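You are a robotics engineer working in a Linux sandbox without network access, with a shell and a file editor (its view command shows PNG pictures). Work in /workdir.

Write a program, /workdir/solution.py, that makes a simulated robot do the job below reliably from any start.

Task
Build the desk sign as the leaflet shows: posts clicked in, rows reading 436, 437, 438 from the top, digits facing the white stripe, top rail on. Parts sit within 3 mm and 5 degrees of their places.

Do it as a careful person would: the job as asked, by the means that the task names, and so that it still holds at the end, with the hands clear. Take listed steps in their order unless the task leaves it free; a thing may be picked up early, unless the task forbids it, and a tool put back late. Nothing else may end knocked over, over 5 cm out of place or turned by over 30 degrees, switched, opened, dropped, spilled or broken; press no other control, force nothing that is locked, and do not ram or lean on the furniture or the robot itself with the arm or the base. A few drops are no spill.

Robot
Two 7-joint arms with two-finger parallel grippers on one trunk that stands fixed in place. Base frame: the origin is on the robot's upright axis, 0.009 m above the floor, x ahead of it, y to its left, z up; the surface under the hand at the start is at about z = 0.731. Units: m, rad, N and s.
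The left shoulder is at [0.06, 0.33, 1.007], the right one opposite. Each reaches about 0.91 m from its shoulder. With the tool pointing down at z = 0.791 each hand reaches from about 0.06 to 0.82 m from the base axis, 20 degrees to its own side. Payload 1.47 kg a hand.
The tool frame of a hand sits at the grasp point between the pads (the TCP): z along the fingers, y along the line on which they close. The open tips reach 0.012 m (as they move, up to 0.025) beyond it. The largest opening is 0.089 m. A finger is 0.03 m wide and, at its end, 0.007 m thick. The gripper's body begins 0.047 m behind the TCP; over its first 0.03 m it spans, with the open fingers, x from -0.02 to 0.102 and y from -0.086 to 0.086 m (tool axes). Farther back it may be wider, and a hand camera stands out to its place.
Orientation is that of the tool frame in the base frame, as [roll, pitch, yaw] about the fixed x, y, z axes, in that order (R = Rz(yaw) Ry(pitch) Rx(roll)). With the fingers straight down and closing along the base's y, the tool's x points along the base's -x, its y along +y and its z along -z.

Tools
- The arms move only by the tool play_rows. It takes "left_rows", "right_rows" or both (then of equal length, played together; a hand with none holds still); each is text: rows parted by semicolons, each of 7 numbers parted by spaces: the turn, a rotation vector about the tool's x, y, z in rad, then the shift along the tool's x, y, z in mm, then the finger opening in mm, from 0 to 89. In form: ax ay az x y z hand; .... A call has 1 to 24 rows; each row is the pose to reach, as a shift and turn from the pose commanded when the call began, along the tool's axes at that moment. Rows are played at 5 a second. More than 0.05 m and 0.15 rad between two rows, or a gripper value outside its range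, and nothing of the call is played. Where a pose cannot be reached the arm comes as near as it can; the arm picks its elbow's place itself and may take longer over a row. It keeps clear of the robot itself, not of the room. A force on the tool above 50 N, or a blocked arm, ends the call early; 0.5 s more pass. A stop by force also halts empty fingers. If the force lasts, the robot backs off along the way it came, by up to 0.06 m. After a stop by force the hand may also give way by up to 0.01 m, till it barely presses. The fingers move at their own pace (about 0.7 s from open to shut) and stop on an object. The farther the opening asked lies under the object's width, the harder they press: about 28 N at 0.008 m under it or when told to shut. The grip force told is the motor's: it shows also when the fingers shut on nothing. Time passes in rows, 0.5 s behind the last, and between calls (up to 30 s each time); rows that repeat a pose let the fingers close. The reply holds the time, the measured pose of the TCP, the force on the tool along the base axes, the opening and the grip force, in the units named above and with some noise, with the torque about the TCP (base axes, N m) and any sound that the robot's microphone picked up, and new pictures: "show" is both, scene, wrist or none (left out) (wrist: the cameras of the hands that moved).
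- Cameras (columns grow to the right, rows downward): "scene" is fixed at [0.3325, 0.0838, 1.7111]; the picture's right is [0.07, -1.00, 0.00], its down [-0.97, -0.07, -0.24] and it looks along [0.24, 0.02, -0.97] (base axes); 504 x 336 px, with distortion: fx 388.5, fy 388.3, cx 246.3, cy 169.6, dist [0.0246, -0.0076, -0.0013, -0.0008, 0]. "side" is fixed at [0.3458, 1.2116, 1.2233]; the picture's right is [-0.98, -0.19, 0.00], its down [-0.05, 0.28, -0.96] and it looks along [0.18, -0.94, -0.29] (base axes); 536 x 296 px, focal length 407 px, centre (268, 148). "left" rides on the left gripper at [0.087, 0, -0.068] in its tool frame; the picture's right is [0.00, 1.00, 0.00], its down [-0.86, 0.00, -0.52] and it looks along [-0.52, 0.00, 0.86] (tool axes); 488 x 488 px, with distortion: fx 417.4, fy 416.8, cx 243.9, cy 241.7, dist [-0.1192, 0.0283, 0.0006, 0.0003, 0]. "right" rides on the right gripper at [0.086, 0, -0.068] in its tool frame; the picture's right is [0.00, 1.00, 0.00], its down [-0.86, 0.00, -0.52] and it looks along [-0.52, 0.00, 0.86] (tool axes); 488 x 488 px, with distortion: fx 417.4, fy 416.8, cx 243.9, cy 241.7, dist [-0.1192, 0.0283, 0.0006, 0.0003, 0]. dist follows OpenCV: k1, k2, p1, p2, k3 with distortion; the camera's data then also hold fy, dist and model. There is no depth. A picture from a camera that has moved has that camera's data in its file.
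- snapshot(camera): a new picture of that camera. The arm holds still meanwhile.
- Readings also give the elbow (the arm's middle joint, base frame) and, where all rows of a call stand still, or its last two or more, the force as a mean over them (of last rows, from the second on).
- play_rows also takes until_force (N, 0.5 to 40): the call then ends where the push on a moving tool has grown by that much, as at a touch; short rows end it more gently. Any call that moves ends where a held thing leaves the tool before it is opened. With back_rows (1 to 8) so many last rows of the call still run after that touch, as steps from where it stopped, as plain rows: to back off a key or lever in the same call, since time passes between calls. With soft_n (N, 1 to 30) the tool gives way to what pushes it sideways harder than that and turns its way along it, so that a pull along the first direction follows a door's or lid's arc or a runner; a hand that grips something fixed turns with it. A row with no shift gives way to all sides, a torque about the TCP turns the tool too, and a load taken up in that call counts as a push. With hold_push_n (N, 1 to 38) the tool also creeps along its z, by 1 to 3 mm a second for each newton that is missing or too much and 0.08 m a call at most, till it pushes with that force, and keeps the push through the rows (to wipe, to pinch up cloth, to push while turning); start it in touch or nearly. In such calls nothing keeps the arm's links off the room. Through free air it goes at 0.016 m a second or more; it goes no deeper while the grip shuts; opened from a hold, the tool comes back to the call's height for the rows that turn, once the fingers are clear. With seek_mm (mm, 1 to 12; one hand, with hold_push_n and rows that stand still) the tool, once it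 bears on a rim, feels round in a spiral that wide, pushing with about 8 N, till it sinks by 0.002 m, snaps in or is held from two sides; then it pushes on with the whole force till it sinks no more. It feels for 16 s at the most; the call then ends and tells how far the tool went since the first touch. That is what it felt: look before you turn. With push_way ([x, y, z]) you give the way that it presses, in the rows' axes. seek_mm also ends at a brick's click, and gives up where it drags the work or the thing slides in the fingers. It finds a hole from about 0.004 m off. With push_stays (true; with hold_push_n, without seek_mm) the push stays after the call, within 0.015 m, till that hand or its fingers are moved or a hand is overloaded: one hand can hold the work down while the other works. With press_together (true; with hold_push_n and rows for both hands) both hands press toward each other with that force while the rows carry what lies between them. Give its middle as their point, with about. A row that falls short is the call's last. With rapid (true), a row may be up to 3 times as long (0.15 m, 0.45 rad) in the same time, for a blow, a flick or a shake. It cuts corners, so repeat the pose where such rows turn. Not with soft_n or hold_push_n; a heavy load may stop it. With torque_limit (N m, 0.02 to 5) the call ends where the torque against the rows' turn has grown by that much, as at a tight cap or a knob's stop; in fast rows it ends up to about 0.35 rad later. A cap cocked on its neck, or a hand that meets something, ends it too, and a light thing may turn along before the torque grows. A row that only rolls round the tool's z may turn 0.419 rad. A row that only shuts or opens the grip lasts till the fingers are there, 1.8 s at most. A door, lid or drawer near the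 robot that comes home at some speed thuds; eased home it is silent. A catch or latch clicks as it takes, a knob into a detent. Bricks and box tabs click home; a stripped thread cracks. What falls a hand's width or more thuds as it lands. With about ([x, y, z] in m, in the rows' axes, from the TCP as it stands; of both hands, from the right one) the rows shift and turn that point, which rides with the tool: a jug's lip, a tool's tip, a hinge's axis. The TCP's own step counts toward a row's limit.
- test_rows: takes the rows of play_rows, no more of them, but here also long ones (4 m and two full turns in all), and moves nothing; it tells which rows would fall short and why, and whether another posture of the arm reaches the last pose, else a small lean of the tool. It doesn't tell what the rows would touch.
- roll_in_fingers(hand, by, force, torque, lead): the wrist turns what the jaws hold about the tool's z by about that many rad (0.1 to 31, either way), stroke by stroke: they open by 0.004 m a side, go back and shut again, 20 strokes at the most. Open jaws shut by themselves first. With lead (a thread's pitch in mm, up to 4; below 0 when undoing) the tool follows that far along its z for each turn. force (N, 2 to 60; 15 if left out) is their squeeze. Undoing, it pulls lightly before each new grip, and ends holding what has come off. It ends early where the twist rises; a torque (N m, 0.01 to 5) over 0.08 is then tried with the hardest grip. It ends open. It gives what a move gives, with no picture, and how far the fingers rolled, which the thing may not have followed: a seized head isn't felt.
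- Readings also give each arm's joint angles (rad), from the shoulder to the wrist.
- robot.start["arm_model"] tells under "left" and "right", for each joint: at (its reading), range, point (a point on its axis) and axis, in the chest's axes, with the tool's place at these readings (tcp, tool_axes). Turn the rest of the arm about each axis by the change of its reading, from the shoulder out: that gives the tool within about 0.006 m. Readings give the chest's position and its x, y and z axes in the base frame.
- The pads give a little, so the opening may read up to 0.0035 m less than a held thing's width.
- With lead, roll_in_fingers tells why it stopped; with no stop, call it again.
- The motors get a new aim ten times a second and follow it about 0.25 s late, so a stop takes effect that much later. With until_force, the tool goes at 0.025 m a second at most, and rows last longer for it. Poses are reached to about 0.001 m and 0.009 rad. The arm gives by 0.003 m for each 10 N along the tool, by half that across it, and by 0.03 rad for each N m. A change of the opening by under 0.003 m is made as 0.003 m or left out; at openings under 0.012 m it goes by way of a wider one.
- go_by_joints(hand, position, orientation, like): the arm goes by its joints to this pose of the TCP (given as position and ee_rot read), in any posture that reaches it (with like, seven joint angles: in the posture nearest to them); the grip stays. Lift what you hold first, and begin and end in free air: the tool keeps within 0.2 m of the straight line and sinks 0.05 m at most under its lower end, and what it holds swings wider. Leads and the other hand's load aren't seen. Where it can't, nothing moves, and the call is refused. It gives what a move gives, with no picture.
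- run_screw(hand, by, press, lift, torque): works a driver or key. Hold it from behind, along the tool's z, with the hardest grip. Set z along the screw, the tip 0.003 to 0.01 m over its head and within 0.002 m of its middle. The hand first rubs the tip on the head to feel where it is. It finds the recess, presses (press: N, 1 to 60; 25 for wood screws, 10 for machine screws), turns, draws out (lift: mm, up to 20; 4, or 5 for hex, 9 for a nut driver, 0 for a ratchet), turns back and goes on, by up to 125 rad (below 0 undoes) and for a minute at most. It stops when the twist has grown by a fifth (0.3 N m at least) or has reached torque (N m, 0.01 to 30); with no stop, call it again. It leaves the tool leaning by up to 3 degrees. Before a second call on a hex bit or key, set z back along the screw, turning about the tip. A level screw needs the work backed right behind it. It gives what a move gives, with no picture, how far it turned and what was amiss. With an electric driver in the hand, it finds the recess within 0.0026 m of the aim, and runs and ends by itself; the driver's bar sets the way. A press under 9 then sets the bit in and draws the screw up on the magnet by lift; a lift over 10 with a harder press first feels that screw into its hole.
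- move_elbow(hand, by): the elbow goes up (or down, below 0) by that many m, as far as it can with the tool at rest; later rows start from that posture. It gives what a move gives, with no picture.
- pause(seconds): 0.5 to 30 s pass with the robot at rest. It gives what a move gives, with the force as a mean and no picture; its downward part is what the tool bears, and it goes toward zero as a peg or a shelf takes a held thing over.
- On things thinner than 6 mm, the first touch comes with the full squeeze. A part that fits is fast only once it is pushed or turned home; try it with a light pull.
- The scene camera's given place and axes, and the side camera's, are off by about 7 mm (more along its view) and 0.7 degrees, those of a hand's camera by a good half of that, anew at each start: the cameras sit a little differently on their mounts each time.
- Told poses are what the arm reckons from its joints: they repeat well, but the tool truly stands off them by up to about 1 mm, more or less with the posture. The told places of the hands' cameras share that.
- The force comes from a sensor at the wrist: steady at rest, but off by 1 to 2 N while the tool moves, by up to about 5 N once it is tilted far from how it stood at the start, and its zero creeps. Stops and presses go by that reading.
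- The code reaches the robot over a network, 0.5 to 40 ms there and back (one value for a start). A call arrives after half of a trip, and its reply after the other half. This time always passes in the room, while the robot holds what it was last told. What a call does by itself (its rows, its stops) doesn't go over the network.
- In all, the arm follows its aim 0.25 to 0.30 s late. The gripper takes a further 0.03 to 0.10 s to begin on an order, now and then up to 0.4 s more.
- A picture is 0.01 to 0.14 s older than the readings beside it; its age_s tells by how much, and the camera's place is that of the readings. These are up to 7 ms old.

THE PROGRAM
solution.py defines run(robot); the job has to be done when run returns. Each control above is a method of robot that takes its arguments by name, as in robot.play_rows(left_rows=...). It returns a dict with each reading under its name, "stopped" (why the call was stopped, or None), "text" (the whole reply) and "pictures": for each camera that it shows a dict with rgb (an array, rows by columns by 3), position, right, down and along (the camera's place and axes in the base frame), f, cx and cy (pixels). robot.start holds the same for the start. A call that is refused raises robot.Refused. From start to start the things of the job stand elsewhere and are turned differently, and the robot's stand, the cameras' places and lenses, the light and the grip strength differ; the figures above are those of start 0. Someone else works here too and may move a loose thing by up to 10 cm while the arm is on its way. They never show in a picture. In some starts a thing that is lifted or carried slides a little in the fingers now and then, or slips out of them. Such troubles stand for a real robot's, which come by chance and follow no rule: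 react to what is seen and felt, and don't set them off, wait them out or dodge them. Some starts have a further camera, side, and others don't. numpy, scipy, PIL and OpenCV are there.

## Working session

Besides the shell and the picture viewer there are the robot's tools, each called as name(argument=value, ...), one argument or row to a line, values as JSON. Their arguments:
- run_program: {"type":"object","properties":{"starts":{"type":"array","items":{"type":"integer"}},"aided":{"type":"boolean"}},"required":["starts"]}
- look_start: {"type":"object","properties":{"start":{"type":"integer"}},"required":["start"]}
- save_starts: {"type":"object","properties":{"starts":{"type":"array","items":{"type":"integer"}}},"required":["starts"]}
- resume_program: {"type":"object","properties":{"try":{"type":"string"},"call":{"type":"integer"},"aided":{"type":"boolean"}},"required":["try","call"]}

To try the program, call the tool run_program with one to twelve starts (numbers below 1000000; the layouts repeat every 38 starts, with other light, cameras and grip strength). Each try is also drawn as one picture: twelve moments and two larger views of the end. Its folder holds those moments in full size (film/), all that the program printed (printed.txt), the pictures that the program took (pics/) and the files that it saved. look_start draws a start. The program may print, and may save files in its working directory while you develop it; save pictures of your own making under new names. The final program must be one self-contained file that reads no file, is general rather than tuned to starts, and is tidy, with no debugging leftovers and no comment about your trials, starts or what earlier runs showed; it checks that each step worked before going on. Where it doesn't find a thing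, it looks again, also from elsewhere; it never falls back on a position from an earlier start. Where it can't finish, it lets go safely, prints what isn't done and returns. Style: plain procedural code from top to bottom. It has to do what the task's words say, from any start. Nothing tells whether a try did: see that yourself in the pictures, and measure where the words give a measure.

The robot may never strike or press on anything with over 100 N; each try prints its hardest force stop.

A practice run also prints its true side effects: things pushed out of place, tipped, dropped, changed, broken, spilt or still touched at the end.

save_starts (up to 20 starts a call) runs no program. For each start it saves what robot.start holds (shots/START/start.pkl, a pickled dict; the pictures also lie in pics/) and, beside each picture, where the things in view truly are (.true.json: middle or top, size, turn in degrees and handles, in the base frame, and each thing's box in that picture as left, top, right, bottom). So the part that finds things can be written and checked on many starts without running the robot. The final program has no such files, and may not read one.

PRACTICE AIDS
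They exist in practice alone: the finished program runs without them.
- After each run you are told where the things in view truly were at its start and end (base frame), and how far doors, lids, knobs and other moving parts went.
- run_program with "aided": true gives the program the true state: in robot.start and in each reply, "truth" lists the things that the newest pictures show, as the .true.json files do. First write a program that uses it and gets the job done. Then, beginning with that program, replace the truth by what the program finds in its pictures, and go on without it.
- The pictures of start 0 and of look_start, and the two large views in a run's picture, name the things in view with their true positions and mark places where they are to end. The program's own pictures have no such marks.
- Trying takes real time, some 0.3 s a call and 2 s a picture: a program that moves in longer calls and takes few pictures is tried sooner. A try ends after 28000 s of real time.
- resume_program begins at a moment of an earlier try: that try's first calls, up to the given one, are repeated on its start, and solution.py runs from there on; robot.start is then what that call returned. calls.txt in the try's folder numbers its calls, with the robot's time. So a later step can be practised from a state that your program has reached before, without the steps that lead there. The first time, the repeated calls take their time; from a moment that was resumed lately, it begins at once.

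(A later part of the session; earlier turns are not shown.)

```bash
cd /workdir && ls && wc -l src/*.py && cat build.sh && cat src/a_head.py src/b_robot.py
```

```text
base1.py
bench_measure.py
bench_search.py
bs.sh
build.sh
dev.py
e1.py
e2.py
e3.py
e4.py
e5.py
e6.py
e7.py
e8.py
ed.py
exp_survey.py
kin0.py
lg.sh
lib0.py
pics
poses.pkl
reach0.py
refs.pkl
runs
shots
show.py
show2.py
solution.py
src
src_v17
start0
t1.py
t10.py
t11.py
t12.py
t13.py
t14.py
t15.py
t16.py
t17.py
t18.py
t2.py
t3.py
t4.py
t5.py
t6.py
t7.py
t8.py
t9.py
v
z_dev.py
z_drop.py
z_res.py
z_res0.py
  114 src/a_head.py
  254 src/b_robot.py
  126 src/c_kit.py
   70 src/d_cam.py
   99 src/e_fit.py
  250 src/f_search.py
   70 src/g_find.py
   52 src/h_read.py
  134 src/i_plan.py
  236 src/j_look.py
  242 src/k_work.py
   86 src/l_main.py
 1733 total
#!/bin/sh
cd /workdir
if [ "$1" = final ]; then cat src/[a-y]_*.py > solution.py; else cat src/[a-y]_*.py z_dev.py $1 > solution.py; fi
python -m pyflakes solution.py 2>/dev/null | grep -v redefinition; python -c "import ast;ast.parse(open('solution.py').read())"; wc -l solution.py
"""Builds the desk sign: four posts, three rows of digit tiles, the top rail."""
import itertools
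from types import SimpleNamespace

import cv2
import numpy as np
from scipy.linalg import block_diag
from scipy.spatial.transform import Rotation

MM = 0.001
HANDS = ("left", "right")
SIDE = {"left": 1, "right": -1}
OTHER = {"left": "right", "right": "left"}
X, Y, Z = np.eye(3)

# All that is known at the moment: the robot, its readings, the kit and the parts.
now = SimpleNamespace()


class Trouble(Exception):
    """A step did not work out; the caller looks again and has another go."""


# ---------------------------------------------------------------- geometry

def frame(position=(0, 0, 0), rotation=np.eye(3)):
    """4 x 4 poses from positions and rotation matrices (single or stacked)."""
    position, rotation = np.asarray(position, float), np.asarray(rotation, float)
    pose = np.zeros(np.broadcast_shapes(position.shape[:-1], rotation.shape[:-2]) + (4, 4))
    pose[..., :3, :3], pose[..., :3, 3], pose[..., 3, 3] = rotation, position, 1
    return pose


def spin(vector):
    """Rotation matrices from rotation vectors."""
    vector = np.asarray(vector, float)
    return Rotation.from_rotvec(vector.reshape(-1, 3)).as_matrix().reshape(vector.shape + (3,))


def turn(axis, degrees):
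    return frame(rotation=spin(np.multiply.outer(np.radians(degrees), axis)))


def apply(pose, points):
    return points @ np.swapaxes(pose[..., :3, :3], -1, -2) + (pose[..., None, :3, 3] if pose.ndim > 2 else pose[:3, 3])


def nudged(pose, twist):
    """The pose shifted by twist[:3] and turned about its origin by twist[3:], in base axes."""
    return frame(pose[..., :3, 3] + twist[..., :3], spin(twist[..., 3:]) @ pose[..., :3, :3])


def difference(pose, reference):
    """The twist that nudges the reference onto the pose."""
    relative = pose[..., :3, :3] @ np.swapaxes(reference[..., :3, :3], -1, -2)
    angles = Rotation.from_matrix(relative.reshape(-1, 3, 3)).as_rotvec().reshape(relative.shape[:-1])
    return np.concatenate([pose[..., :3, 3] - reference[..., :3, 3], angles], -1)


def raised(pose, height):
    return frame(np.multiply.outer(height, Z)) @ pose


def length(vectors):
    return np.linalg.norm(vectors, axis=-1)


def unit(vectors):
    return vectors / np.maximum(length(vectors), 1e-12)[..., None]


def blocks(spans, scale=1.0):
    """Boxes as (poses, half sizes) from rows of x0, x1, y0, y1, z0, z1 in mm."""
    spans = np.reshape(spans, (-1, 3, 2)) * MM * scale
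    return frame(spans.mean(2)), np.abs(spans[..., 1] - spans[..., 0]) / 2


def placed(pose, boxes):
    return pose[..., None, :, :] @ boxes[0], boxes[1]


def joined(groups):
    return np.concatenate([g[0] for g in groups], -3), np.concatenate([g[1] for g in groups])


def clearance(boxes, obstacles, far=0.04):
    """Least gap between each stacked set of boxes and the obstacles; below 0 they overlap."""
    (poses, halves), (fixed, sizes) = boxes, obstacles
    poses = poses.reshape(-1, len(halves), 4, 4)
    gaps = np.full(len(poses), far)
    extent = np.einsum("nbij,bj->nbi", np.abs(poses[..., :3, :3]), halves)
    for pose, size in zip(fixed, sizes):
        apart = np.abs(poses[..., :3, 3] - pose[:3, 3]) - extent - np.abs(pose[:3, :3]) @ size
        n, b = np.nonzero(apart.max(-1) < gaps.clip(0)[:, None])
        if len(n):
            local = np.linalg.inv(pose) @ poses[n, b]
            own = np.swapaxes(local[:, :3, :3], 1, 2)
            crossed = unit(np.cross(own[:, :, None], np.eye(3)).reshape(-1, 9, 3) + 1e-9)
            axes = np.concatenate([own, np.broadcast_to(np.eye(3), own.shape), crossed], 1)
            reach = np.abs(axes) @ size + (np.abs(axes @ local[:, :3, :3]) * halves[b, None]).sum(-1)
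            np.minimum.at(gaps, n, (np.abs(axes @ local[:, :3, 3:])[..., 0] - reach).max(1))
    return gaps


def hidden(eye, points, boxes, slack=0.0):
    """Which points have a box between them and the eye (a box around the eye does not count)."""
    inverse = np.linalg.inv(boxes[0])
    origin, halves = apply(inverse, eye[None]), (boxes[1][:, None] + slack).clip(0)
    rays = apply(inverse, points) - origin + 1e-12
    low, high = (-halves - origin) / rays, (halves - origin) / rays
    enter, leave = np.minimum(low, high).max(-1), np.maximum(low, high).min(-1)
    return ((enter < leave) & (enter < 1) & (enter > 0)).any(0)


# ---------------------------------------------------------------- the arms

REST = np.array([0.5, -0.3, -0.5, 1.7, -0.2, 1.5, -1.2])    # elbow up and a little outward
OPEN = 0.088


def tool(hand):
    angles = Rotation.from_euler("xyz", now.readings[hand + "_ee_rot"])
    return frame(now.readings[hand + "_position"], angles.as_matrix())


def joints(hand):
    return np.array(now.readings[hand + "_joint angles"])


def force(hand):
    return np.array(now.readings[hand + "_contact_force"])


def opening(hand):
    return float(np.clip(now.readings[hand + "_gripper_width"], 0, OPEN))


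def tip_depth(gap):
    """How far the finger tips reach beyond the TCP at an opening."""
    return np.sqrt(0.055 ** 2 - (gap / 2 - 0.009) ** 2) - 0.030


def hand_boxes(gap):
    """The gripper with its camera and wrist, in the tool frame."""
    inner, tip = gap / 2 / MM, tip_depth(gap) / MM
    fingers = [(-x, x, s * (inner + y0), s * (inner + y1), tip - z1, tip - z0)
               for x, y0, y1, z0, z1 in ((15, 0, 6, 0, 38), (8, 6, 13, 6, 40), (16, 3, 20, 38, 55), (16, 3, 41, 51, 100))
               for s in (1, -1)]
    return blocks(fingers + [(-24, 24, -54, 54, -75, -47), (-38, 38, -54, 54, -150, -70), (67, 107, -17, 17, -88, -46),
                             (-57, 80, -22, 22, -122, -76), (-46, 46, -46, 46, -295, -150)])


def chain(hand, angles):
    """Tool poses, joint points and joint axes for stacked joint angles."""
    model = now.robot.start["arm_model"][hand]
    pose = frame(np.tile(now.readings["chest position"], (len(angles), 1)), np.transpose(now.readings["chest axes"]))
    points, axes = [], []
    for k, (point, axis) in enumerate(zip(np.array(model["point"]), unit(np.array(model["axis"])))):
        points.append(pose[:, :3, :3] @ point + pose[:, :3, 3])
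        axes.append(pose[:, :3, :3] @ axis)
        rotation = spin(np.outer(angles[:, k] - model["at"][k], axis))
        pose = pose @ frame(point - rotation @ point, rotation)
    return pose @ frame(model["tcp"], np.transpose(model["tool_axes"])), np.stack(points, 1), np.stack(axes, 1)


def link_boxes(hand, angles):
    """Upper arm and forearm as boxes in the base frame."""
    points = chain(hand, angles)[1]
    start, end = points[:, [0, 3]], points[:, [3, 5]]
    along = unit(end - start)
    across = unit(np.cross(along, Y + 1e-3))
    halves = np.c_[length(end - start)[0] / 2 + 0.05, np.full((2, 2), 0.055)]
    return frame((start + end) / 2, np.stack([along, across, np.cross(along, across)], -1)), halves


def arm_boxes(hand):
    links = link_boxes(hand, joints(hand)[None])
    return joined([placed(tool(hand), hand_boxes(opening(hand))), (links[0][0], links[1])])


def postures(hand, poses, seeds=None):
    """Joint angles for stacked tool poses, and the room (rad) they leave to the joints' limits."""
    limits = np.array(now.robot.start["arm_model"][hand]["range"])
    limits[3, 0] = 0.5                                           # the arm is straight here
    angles = np.tile(REST, (len(poses), 1)) if seeds is None else np.array(seeds)
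    for step in range(22):
        reached, points, axes = chain(hand, angles)
        if step == 0 and seeds is None:
            swing = np.einsum("nij,nik->njk", reached[:, :3, :3], poses[:, :3, :3])
            roll = np.arctan2(swing[:, 1, 0] - swing[:, 0, 1], swing[:, 0, 0] + swing[:, 1, 1])
            angles[:, 6] += roll * np.sum(axes[:, 6] * reached[:, :3, 2], -1)
            continue
        angles[:, 6] = (angles[:, 6] + np.pi) % (2 * np.pi) - np.pi if seeds is None else angles[:, 6]
        error = difference(poses, reached) * [1, 1, 1, 0.3, 0.3, 0.3]
        jacobian = np.concatenate([np.cross(axes, reached[:, None, :3, 3] - points), 0.3 * axes], -1)
        pull = (REST - angles) * [0.1, 0, 0.4, 0, 0.1, 0, 0] * (step < 16)
        normal = np.swapaxes(jacobian, 1, 2) @ jacobian + 2e-4 * np.eye(6)
        change = pull + (jacobian @ np.linalg.solve(normal, (error - (pull[:, None] @ jacobian)[:, 0])[..., None]))[..., 0]
        angles += change / np.maximum(1, np.abs(change).max(1, keepdims=True) / 0.5)
        angles[:, :6] = angles[:, :6].clip(*limits[:6].T)
    room = np.minimum(angles - limits[:, 0], limits[:, 1] - angles).min(1)
    return angles, np.where(length(error) < 0.002, room, -1.0)


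def note(reply):
    """Keeps the readings of a reply and any click in it, and watches over the part that is held."""
    now.readings, part = reply, now.held
    now.clicked |= any(word in line for line in reply["text"].splitlines() if "heard" in line for word in ("snap", "click"))
    if part is not None:
        part.pose = tool(part.hand) @ part.in_hand
        if opening(part.hand) < part.gripped - 0.003:
            now.held = None
            lose(part, "it slipped out of the fingers")
    return reply


def lose(part, why):
    """Marks a part as one that has to be looked for."""
    part.last, part.pose, part.strayed = apply(part.pose, part.shape.middle), None, True
    raise Trouble(why)


def play(hand, steps, gap=None, **options):
    """Plays poses given in the tool frame as it stands; tells whether the call ran to its end."""
    now.gap[hand] = now.gap[hand] if gap is None else gap
    rows = [[*twist[3:], *twist[:3] / MM, now.gap[hand] / MM] for twist in difference(steps, np.eye(4))]
    text = "; ".join(" ".join("%.4f" % value for value in row) for row in rows)
    try:
        reply = note(now.robot.play_rows(**{hand + "_rows": text}, **options))
    except now.robot.Refused as refusal:
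        raise Trouble("move refused: %s" % refusal)
    return not reply["stopped"] and "out of reach" not in reply["text"]


def grip(hand, gap):
    play(hand, np.eye(4)[None], gap)


def line(start, end, count):
    return nudged(start, np.outer(np.arange(1, count + 1) / count, difference(end, start)))


def follow(hand, path, **options):
    """Plays a list of base-frame poses, in as many calls as that takes; it ends where the hand is stopped or falls short."""
    for chunk in np.array_split(path, -(-len(path) // 24)):
        if not play(hand, np.linalg.inv(tool(hand)) @ chunk, **options) or length(difference(chunk[-1], tool(hand))[3:]) > 0.1:
            return False
    return True


def row_count(start, end, stride):
    twist = difference(end, start)
    return int(max(length(twist[:3]) / stride, length(twist[3:]) / 0.12)) + 1


def rows_along(corners, stride):
    return np.concatenate([line(a, b, row_count(a, b, stride)) for a, b in zip(corners, corners[1:])])


def move(hand, goal, stride=0.02, **options):
    """Straight to the goal in rows of the given length."""
    return follow(hand, rows_along([tool(hand), goal], stride), **options)


def free_hands():
    return [hand for hand in HANDS if now.held is None or now.held.hand != hand]


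def carried_boxes(hand):
    """The hand and what it holds, in the tool frame."""
    boxes = hand_boxes(max(opening(hand), now.gap[hand]))
    if hand not in free_hands():
        boxes = joined([boxes, placed(now.held.in_hand, now.held.shape.boxes)])
    return boxes


def arm_gaps(hand, poses, seeds, obstacles):
    """How far the upper arm and forearm keep from the obstacles with the tool at each pose; -1 where it is out of reach."""
    angles, room = postures(hand, poses, np.broadcast_to(seeds, (len(poses), 7)))
    return np.where(room > 0, clearance(link_boxes(hand, angles), obstacles), -1)


def exits(hand, pose, posture, obstacles):
    """Points to which a hand can go from a pose straight and without turning, and the gaps that it has there."""
    outward = SIDE[hand] * Y
    ways = unit(np.array([Z, -X, outward, Z - X, outward - X, Z + outward, Z - X + outward, -pose[:3, 2]]))
    shifts = ways[:, None] * np.arange(0, 0.245, 0.01)[:, None]
    gaps = clearance(placed(frame(shifts) @ pose, carried_boxes(hand)), obstacles).reshape(shifts.shape[:2])
    wanted = np.minimum(0.012, min(0.01, gaps[0, 0] - 0.002) + 0.1 * length(shifts[..., :2]))
    free = np.logical_and.accumulate(gaps >= wanted, 1) & np.isin(np.arange(25), (3, 7, 12, 18, 24))
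    shifts, gaps = np.vstack([np.zeros(3), shifts[free]]), np.append(gaps[0, 0], gaps[free])
    keep = arm_gaps(hand, frame(shifts) @ pose, posture, obstacles) > 0
    keep[0] = True
    return pose[:3, 3] + shifts[keep], gaps[keep]


def route(hand, goal, posture):
    """Legs of a free path to the goal: straight out, across with the wrist turning the way its joints do, and straight in."""
    start, obstacles = tool(hand), joined([scene_boxes(now.held), arm_boxes(OTHER[hand])])
    (outs, out_gaps), (ins, in_gaps) = exits(hand, start, joints(hand), obstacles), exits(hand, goal, posture, obstacles)
    i, j = np.indices((len(outs), len(ins))).reshape(2, -1)
    span = length(outs[i] - ins[j])
    low = np.maximum(0, now.table + 0.13 - outs[i, 2]) + np.maximum(0, now.table + 0.13 - ins[j, 2])
    order = np.argsort(length(outs[i] - outs[0]) + span + length(ins[j] - ins[0]) + 3 * low * (span > 0.08) + 0.02 * (i > 0) + 0.02 * (j > 0))
    share = np.linspace(0, 1, 41)[:, None]
    seeds = joints(hand) + share * (posture - joints(hand))
    rotations = np.concatenate([[start[:3, :3]], chain(hand, seeds[1:-1])[0][:, :3, :3], [goal[:3, :3]]])
    swing = length(difference(frame(rotation=rotations[1:]), frame(rotation=rotations[:-1]))).sum()
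    arm_margin = min(0.01, clearance(link_boxes(hand, seeds[[0, -1]]), obstacles).min() - 0.005)
    for wanted, widening in ((0.015, 0.2), (0.004, 0.05)):
        tried = 0
        for batch in np.array_split(order, len(order) // 30 + 1):
            paths = frame(outs[i[batch], None] + share * (ins[j[batch]] - outs[i[batch]])[:, None], rotations)
            gaps = clearance(placed(paths, carried_boxes(hand)), obstacles).reshape(len(batch), -1)
            gone = widening * (span[batch, None] + 0.1 * swing)
            least = np.minimum(out_gaps[i[batch], None] + gone * share.T, in_gaps[j[batch], None] + gone * (1 - share.T)) - 0.002
            for path in paths[(gaps >= np.minimum(wanted, least)).all(1)][:8]:
                tried += 1
                if arm_gaps(hand, path[4:-1:4], seeds[4:-1:4], obstacles).min() > arm_margin:
                    count = int(max(length((path[0] - path[-1])[:3, 3]) / 0.035, swing / 0.1, np.ptp(seeds, axis=0).max() / 0.11)) + 1
                    across = path[np.unique(np.linspace(0, 40, count + 1).round().astype(int))]
                    return [rows_along(leg, 0.045) for leg in ([start, path[0]], across, [path[-1], goal]) if np.ptp(leg, axis=0).max() > 1e-4]
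            if tried > 60:
                break
    return None


def travel(hand, goal, posture=None):
    """Takes the hand to the goal through free air."""
    legs = route(hand, goal, postures(hand, goal[None])[0][0] if posture is None else posture)
    if legs is None:
        raise Trouble("no free way for the %s hand" % hand)
    for leg in legs:
        if not follow(hand, leg):
            raise Trouble("the %s hand was stopped on its way" % hand)
    miss = difference(goal, tool(hand))
    if length(miss[:3]) > 0.01 or length(miss[3:]) > 0.06:
        raise Trouble("the %s hand fell short" % hand)


def parking(hand):
    return frame([0.30, 0.42 * SIDE[hand], now.table + 0.36]) @ turn(Z, 60 * SIDE[hand]) @ turn(Y, 180)


def go_home(hand):
    """By the joints to the parking place, which also unwinds the arm."""
    goal = parking(hand)
    angles = Rotation.from_matrix(goal[:3, :3]).as_euler("xyz")
    try:
        note(now.robot.go_by_joints(hand=hand, position=goal[:3, 3].tolist(), orientation=angles.tolist(),
                                    like=postures(hand, goal[None])[0][0].tolist()))
    except now.robot.Refused:
        return False
    return True


def park(hand):
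    """Takes a hand out of the way; if the other one bars that, it goes first."""
    goal = parking(hand)
    posture = postures(hand, goal[None])[0][0]
    if length(difference(goal, tool(hand))) > 0.05:
        if route(hand, goal, posture) is None:
            travel(OTHER[hand], parking(OTHER[hand]))
        travel(hand, goal, posture)
    if np.abs(joints(hand) - posture).max() > 0.25:
        go_home(hand)
```

```bash
cd /workdir && cat src/c_kit.py src/d_cam.py
```

```text
# ---------------------------------------------------------------- the kit
# Proportions in mm; now.scale, which is measured, gives the real sizes. The foot's frame has its origin
# on top of it, x away from the white stripe, y along the row of sockets and z up. The board with its
# racks has the same frame as long as the foot, which stands loose on it, has not shifted.

MAT, TABLE = -22, -32
SOCKETS = (75, 25, -25, -75)
HOLDERS = [(18, y) for y in (225, 165, -165, -225)]
SLOTS = [(x, y) for x in (-128, -55) for y in (258, 200, 142, -142, -200, -258)]
POST_LOW, POST_SHOULDER, POST_TOP = -14, 121, 129       # heights on a seated post
HOLDER_TOP = -7.5
TILE = (6, 44, 40)
RAIL = (22, 172, 16)
ROWS = ("438", "437", "436")                            # from the bottom up

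# Colour steps that are expected from outside to inside of an outline.
ANY, BRIGHT, DARK = (0, 0, 0), (1, 1, 1), (-1, -1, -1)
WOOD, NAVY = (1, 0, -1), (-0.5, -0.5, 1)


def edge(start, end, faces, outward, tint, pitch):
    """Sample rows along an edge: point, direction, the two faces that meet there, outward direction, tint."""
    start, end = np.array(start, float), np.array(end, float)
    count = max(3, int(length(end - start) / pitch))
    points = start + np.outer((np.arange(count) + 0.8) / (count + 0.6), end - start)
    return np.array([[point, unit(end - start), *faces, unit(outward), tint] for point in points])


def box_edges(span, tint=ANY, corner=0, pitch=4, top_only=False):
    """The edges of a box; its upright corners may be rounded."""
    span, rows = np.reshape(span, (3, 2)).astype(float), []
    for along, (a, b) in enumerate(((1, 2), (0, 2), (0, 1))):
        for i, j in itertools.product((0, 1), (0, 1)):
            if (top_only and (along == 2 or j == 0)) or (corner and along == 2):
                continue
            ends = np.zeros((2, 3))
            ends[:, along], ends[:, a], ends[:, b] = span[along] + [corner, -corner], span[a, i], span[b, j]
            faces = np.eye(3)[a] * (2 * i - 1), np.eye(3)[b] * (2 * j - 1)
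            rows.append(edge(*ends, faces, faces[0] + faces[1], tint, pitch))
    return np.concatenate(rows)


def mark_edges(x0, x1, y0, y1, z, tint, face=Z, pitch=4):
    """The outline of a stripe or a hole on a level face."""
    sides = (((x0, y0), (x0, y1), -X), ((x1, y0), (x1, y1), X), ((x0, y0), (x1, y0), -Y), ((x0, y1), (x1, y1), Y))
    return np.concatenate([edge((*a, z), (*b, z), (face, face), outward, tint, pitch) for a, b, outward in sides])


def centred(size):
    return [side * extent / 2 for extent in size for side in (-1, 1)]


def make_shape(spans, edges, hull=None, same=(), alike=(), wobble=(3, 3), colour_weight=0.4):
    """Boxes, edge samples, outer edges and inner points of a thing, and the turns that leave it the same or alike."""
    edges, hull, boxes = np.concatenate(edges), np.concatenate(hull or edges[:1]), blocks(spans, now.scale)
    edges[:, 0] *= MM * now.scale
    hull[:, 0] *= MM * now.scale
    random, volumes = np.random.default_rng(0), boxes[1].prod(1)
    chosen = random.choice(len(volumes), 50, p=volumes / volumes.sum())
    core = boxes[0][chosen, :3, 3] + boxes[1][chosen] * random.uniform(-0.85, 0.85, (50, 3))
    middle = (edges[:, 0].min(0) + edges[:, 0].max(0)) / 2
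    same, alike = (frame(middle) @ np.array([np.eye(4), *turns]) @ frame(-middle) for turns in (same, alike))
    return SimpleNamespace(boxes=boxes, edges=edges, hull=hull, core=core, middle=middle, same=same, alike=alike,
                           wobble=wobble, colour_weights=np.full(50, colour_weight))


def build_shapes():
    block, stripe = (-29, 29, -95, 95, MAT, 0), (-25.5, -19.1, -88, 88, 0, 0.05)
    sockets = [mark_edges(-6.25, 6.25, y - 5.25, y + 5.25, 0, DARK, pitch=2) for y in SOCKETS]
    foot = make_shape([block, stripe], [mark_edges(*stripe[:5], BRIGHT, pitch=3), box_edges(block, DARK, 7, 6, True)] + sockets)

    plates = [(-165, 45, -300, 300, TABLE, MAT - 0.6), (-162.5, 42.5, -297.5, 297.5, MAT - 1, MAT)]
    racks = [(x - 11, x + 11, y - 86, y + 86, MAT, -14.3) for x in (-128, -55) for y in (200, -200)]
    holders = [(2, 34, y - 50, y + 50, MAT, HOLDER_TOP) for y in (195, -195)]
    walls = [(x, x + 7, *rest) for x0, x1, *rest in racks for x in (x0, x1 - 7)]
    board = make_shape(plates + walls + holders, [box_edges(span, WOOD, 3, 6, True) for span in racks + holders])

    flanges = [(x - 2.2, x + 2.2, -7, 7, 0, POST_SHOULDER) for x in (5.8, -5.8)]
    peg, tenon = (-3.2, 3.2, -2.5, 2.5, POST_SHOULDER, POST_TOP), (-5.75, 5.75, -4.75, 4.75, POST_LOW, 0)
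    sharp = np.concatenate([box_edges(span) for span in flanges])
    sharp = sharp[(np.abs(sharp[:, 0, 0]) > 5.5) | (sharp[:, 0, 2] < POST_SHOULDER - 5)]       # the grooves flare at the top
    ends = [box_edges(np.add(span, (0, 0, 0, 0, 0.6, -0.6)), pitch=2) for span in (peg, tenon)]
    post = make_shape(flanges + [(-4, 4, -2.5, 2.5, 0, POST_SHOULDER), peg, tenon],
                      [sharp, ends[0][ends[0][:, 0, 2] > POST_SHOULDER + 1], ends[1][ends[1][:, 0, 2] < -1]],
                      [box_edges(span) for span in ((-8, 8, -7, 7, 0, POST_SHOULDER), peg, tenon)], [turn(Z, 180)],
                      [turn(Z, 90), turn(X, 180), turn(X, 180) @ turn(Z, 90)], ((2.5, 2.5, 7), (2.5, 2.5, 15)))

    half_turns = turn(np.eye(3), 180)
    tile = make_shape([centred(TILE)], [box_edges(centred(TILE), NAVY, pitch=3)], None, half_turns, [turn(X, 90)], (3, 8), 0.6)

    holes = [mark_edges(-3.7, 3.7, y - 3, y + 3, side * RAIL[2] / 2, DARK, side * Z) for y in SOCKETS for side in (1, -1)]
    rail = make_shape([centred(RAIL)], [box_edges(centred(RAIL), ANY, 2)] + holes, None, half_turns, [turn(Y, 90)], ((2.5, 7, 2.5), (2, 15, 2)))

    leaflet = make_shape([(0, 4, -215, 215, 0, 300)], [edge((0, -180, 0), (0, 180, 0), (-X, X), -Z, ANY, 4)], colour_weight=0.6)
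    across = np.random.default_rng(0).permutation(np.linspace(-190, 190, 50))
    on_card = np.arange(50) % 2 == 0                    # the others lie on the table in front of it
    leaflet.core = (np.outer(across, Y) + np.where(on_card[:, None], 7 * Z, (-7, 0, -4))) * MM
    leaflet.colour_weights *= np.where(on_card, 1, -1)
    now.shapes = {"foot": foot, "board": board, "post": post, "tile": tile, "rail": rail, "leaflet": leaflet}


def on_board(x, y, z):
    """The pose of a point of the board, given in the kit's proportions."""
    return now.board @ frame(np.array([x, y, z]) * MM * now.scale)


def on_foot(x, y, z):
    return now.foot @ frame(np.array([x, y, z]) * MM * now.scale)


def surroundings():
    """The room beside the work, where things may stand that the program has not looked at."""
    if now.board is None:
        return blocks((150, 1500, -1500, 1500, -200, 0))
    return placed(now.board, blocks([(-300, 400, y, 2 * y, TABLE, 130) for y in (430, -430)]))


def scene_boxes(skip=None, table=True):
    """All that stands in the way, save one part."""
    groups = [placed(frame([0, 0, now.table]), blocks((150, 1500, -1500, 1500, -200, 0)))] if table else []
    if now.board is not None:
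        groups += [placed(now.foot, now.shapes["foot"].boxes), placed(now.board, now.shapes["board"].boxes)]
    groups += [placed(part.pose, part.shape.boxes) for part in now.parts if part is not skip and part.pose is not None]
    return joined(groups)


# ---------------------------------------------------------------- cameras

def camera_pose(picture):
    axes = np.transpose([picture["right"], picture["down"], picture["along"]])
    return frame(picture["position"], Rotation.from_matrix(axes).as_matrix())


def photo(name):
    """A new picture with its camera's data and the arms as they stood."""
    picture = now.robot.snapshot(camera=name)["pictures"][name]
    image = cv2.GaussianBlur(picture["rgb"].astype(np.float32), (0, 0), 0.6)
    return SimpleNamespace(name=name, image=image, told=camera_pose(picture),
                           pose=camera_pose(picture) @ now.mount.get(name, np.eye(4)),
                           focal=np.array([picture["f"], picture.get("fy", picture["f"])]),
                           centre=np.array([picture["cx"], picture["cy"]]), lens=picture.get("dist", np.zeros(5)),
                           arms=joined([arm_boxes(hand) for hand in HANDS]))


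def project(view, points):
    """Pixels of base-frame points; what lies far outside the view lands outside the picture."""
    local = (points - view.pose[:3, 3]) @ view.pose[:3, :3]
    x, y = np.moveaxis((local[..., :2] / np.maximum(local[..., 2:], 1e-3)).clip(-1.1, 1.1), -1, 0)
    k1, k2, p1, p2, k3 = view.lens
    r2 = x * x + y * y
    gain = 1 + r2 * (k1 + r2 * (k2 + r2 * k3))
    bent = np.stack([x * gain + 2 * p1 * x * y + p2 * (r2 + 2 * x * x), y * gain + p1 * (r2 + 2 * y * y) + 2 * p2 * x * y], -1)
    return bent * view.focal + view.centre


def inside(view, pixels, border=3):
    return ((pixels > border) & (pixels < np.array(view.image.shape[1::-1]) - 1 - border)).all(-1)


def sample(image, pixels):
    """Image values at a two-dimensional array of pixels."""
    return cv2.remap(image, pixels.astype(np.float32), None, cv2.INTER_LINEAR, borderMode=cv2.BORDER_REPLICATE)


def vantage(hand, target, bearing, slope, distance, must_see=None, dip=0.0):
    """Takes a hand's camera as near as may be to a view of the target and returns the picture.

    The bearing is that of the camera from the target (0: on the robot's side, 90: left of it),
    the slope is its angle from straight above. Room is left for the other arm to go down by dip.
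    """
    options = np.array(list(itertools.product((0, -15, 15, -30, 30, -50, 50), (0, -10, 10, -20), (1, 1.25, 1.6), range(-180, 180, 20))))
    axes = turn(Z, -bearing - options[:, 0]) @ turn(Y, 180 - slope - options[:, 1]) @ turn(Z, 90 + options[:, 3])
    cameras = frame(target) @ axes @ frame(np.outer(-distance * options[:, 2], Z))
    poses = cameras @ np.linalg.inv(now.camera[hand])
    tilt = np.degrees(np.arccos(-poses[:, 2, 2]))
    keep = tilt < 58
    poses, cameras, options, tilt = poses[keep], cameras[keep], options[keep], tilt[keep]
    angles, room = postures(hand, poses)
    cost = (np.abs(options[:, 0]) / 20 + np.abs(options[:, 1]) / 10 + 4 * (options[:, 2] - 1) + tilt / 60
            + 0.25 * np.abs(angles - joints(hand)).max(1) + 2 * np.maximum(0, 0.6 - room) + np.maximum(0, 0.4 - angles[:, 5]))
    scene, other = scene_boxes(), arm_boxes(OTHER[hand])
    taken = joined([scene, other, placed(frame(-dip * Z), other)])
    free = (clearance(placed(poses, hand_boxes(OPEN)), joined([taken, surroundings()])) > 0.03) & (room > 0.3)
    free &= clearance(link_boxes(hand, angles), taken) > 0.025
    ranked = np.nonzero(free)[0][np.argsort(cost[free])][:150]
    if must_see is not None:
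        blocked = [hidden(cameras[k, :3, 3], must_see, joined([scene, other]), -0.002).mean() for k in ranked]
        ranked = ranked[np.argsort(cost[ranked] + 6 * np.array(blocked))]
    now.gap[hand] = OPEN
    for k in ranked[:6]:
        if route(hand, poses[k], angles[k]) is not None:
            travel(hand, poses[k], angles[k])
            return photo(hand)
    raise Trouble("no place for the %s camera" % hand)
```

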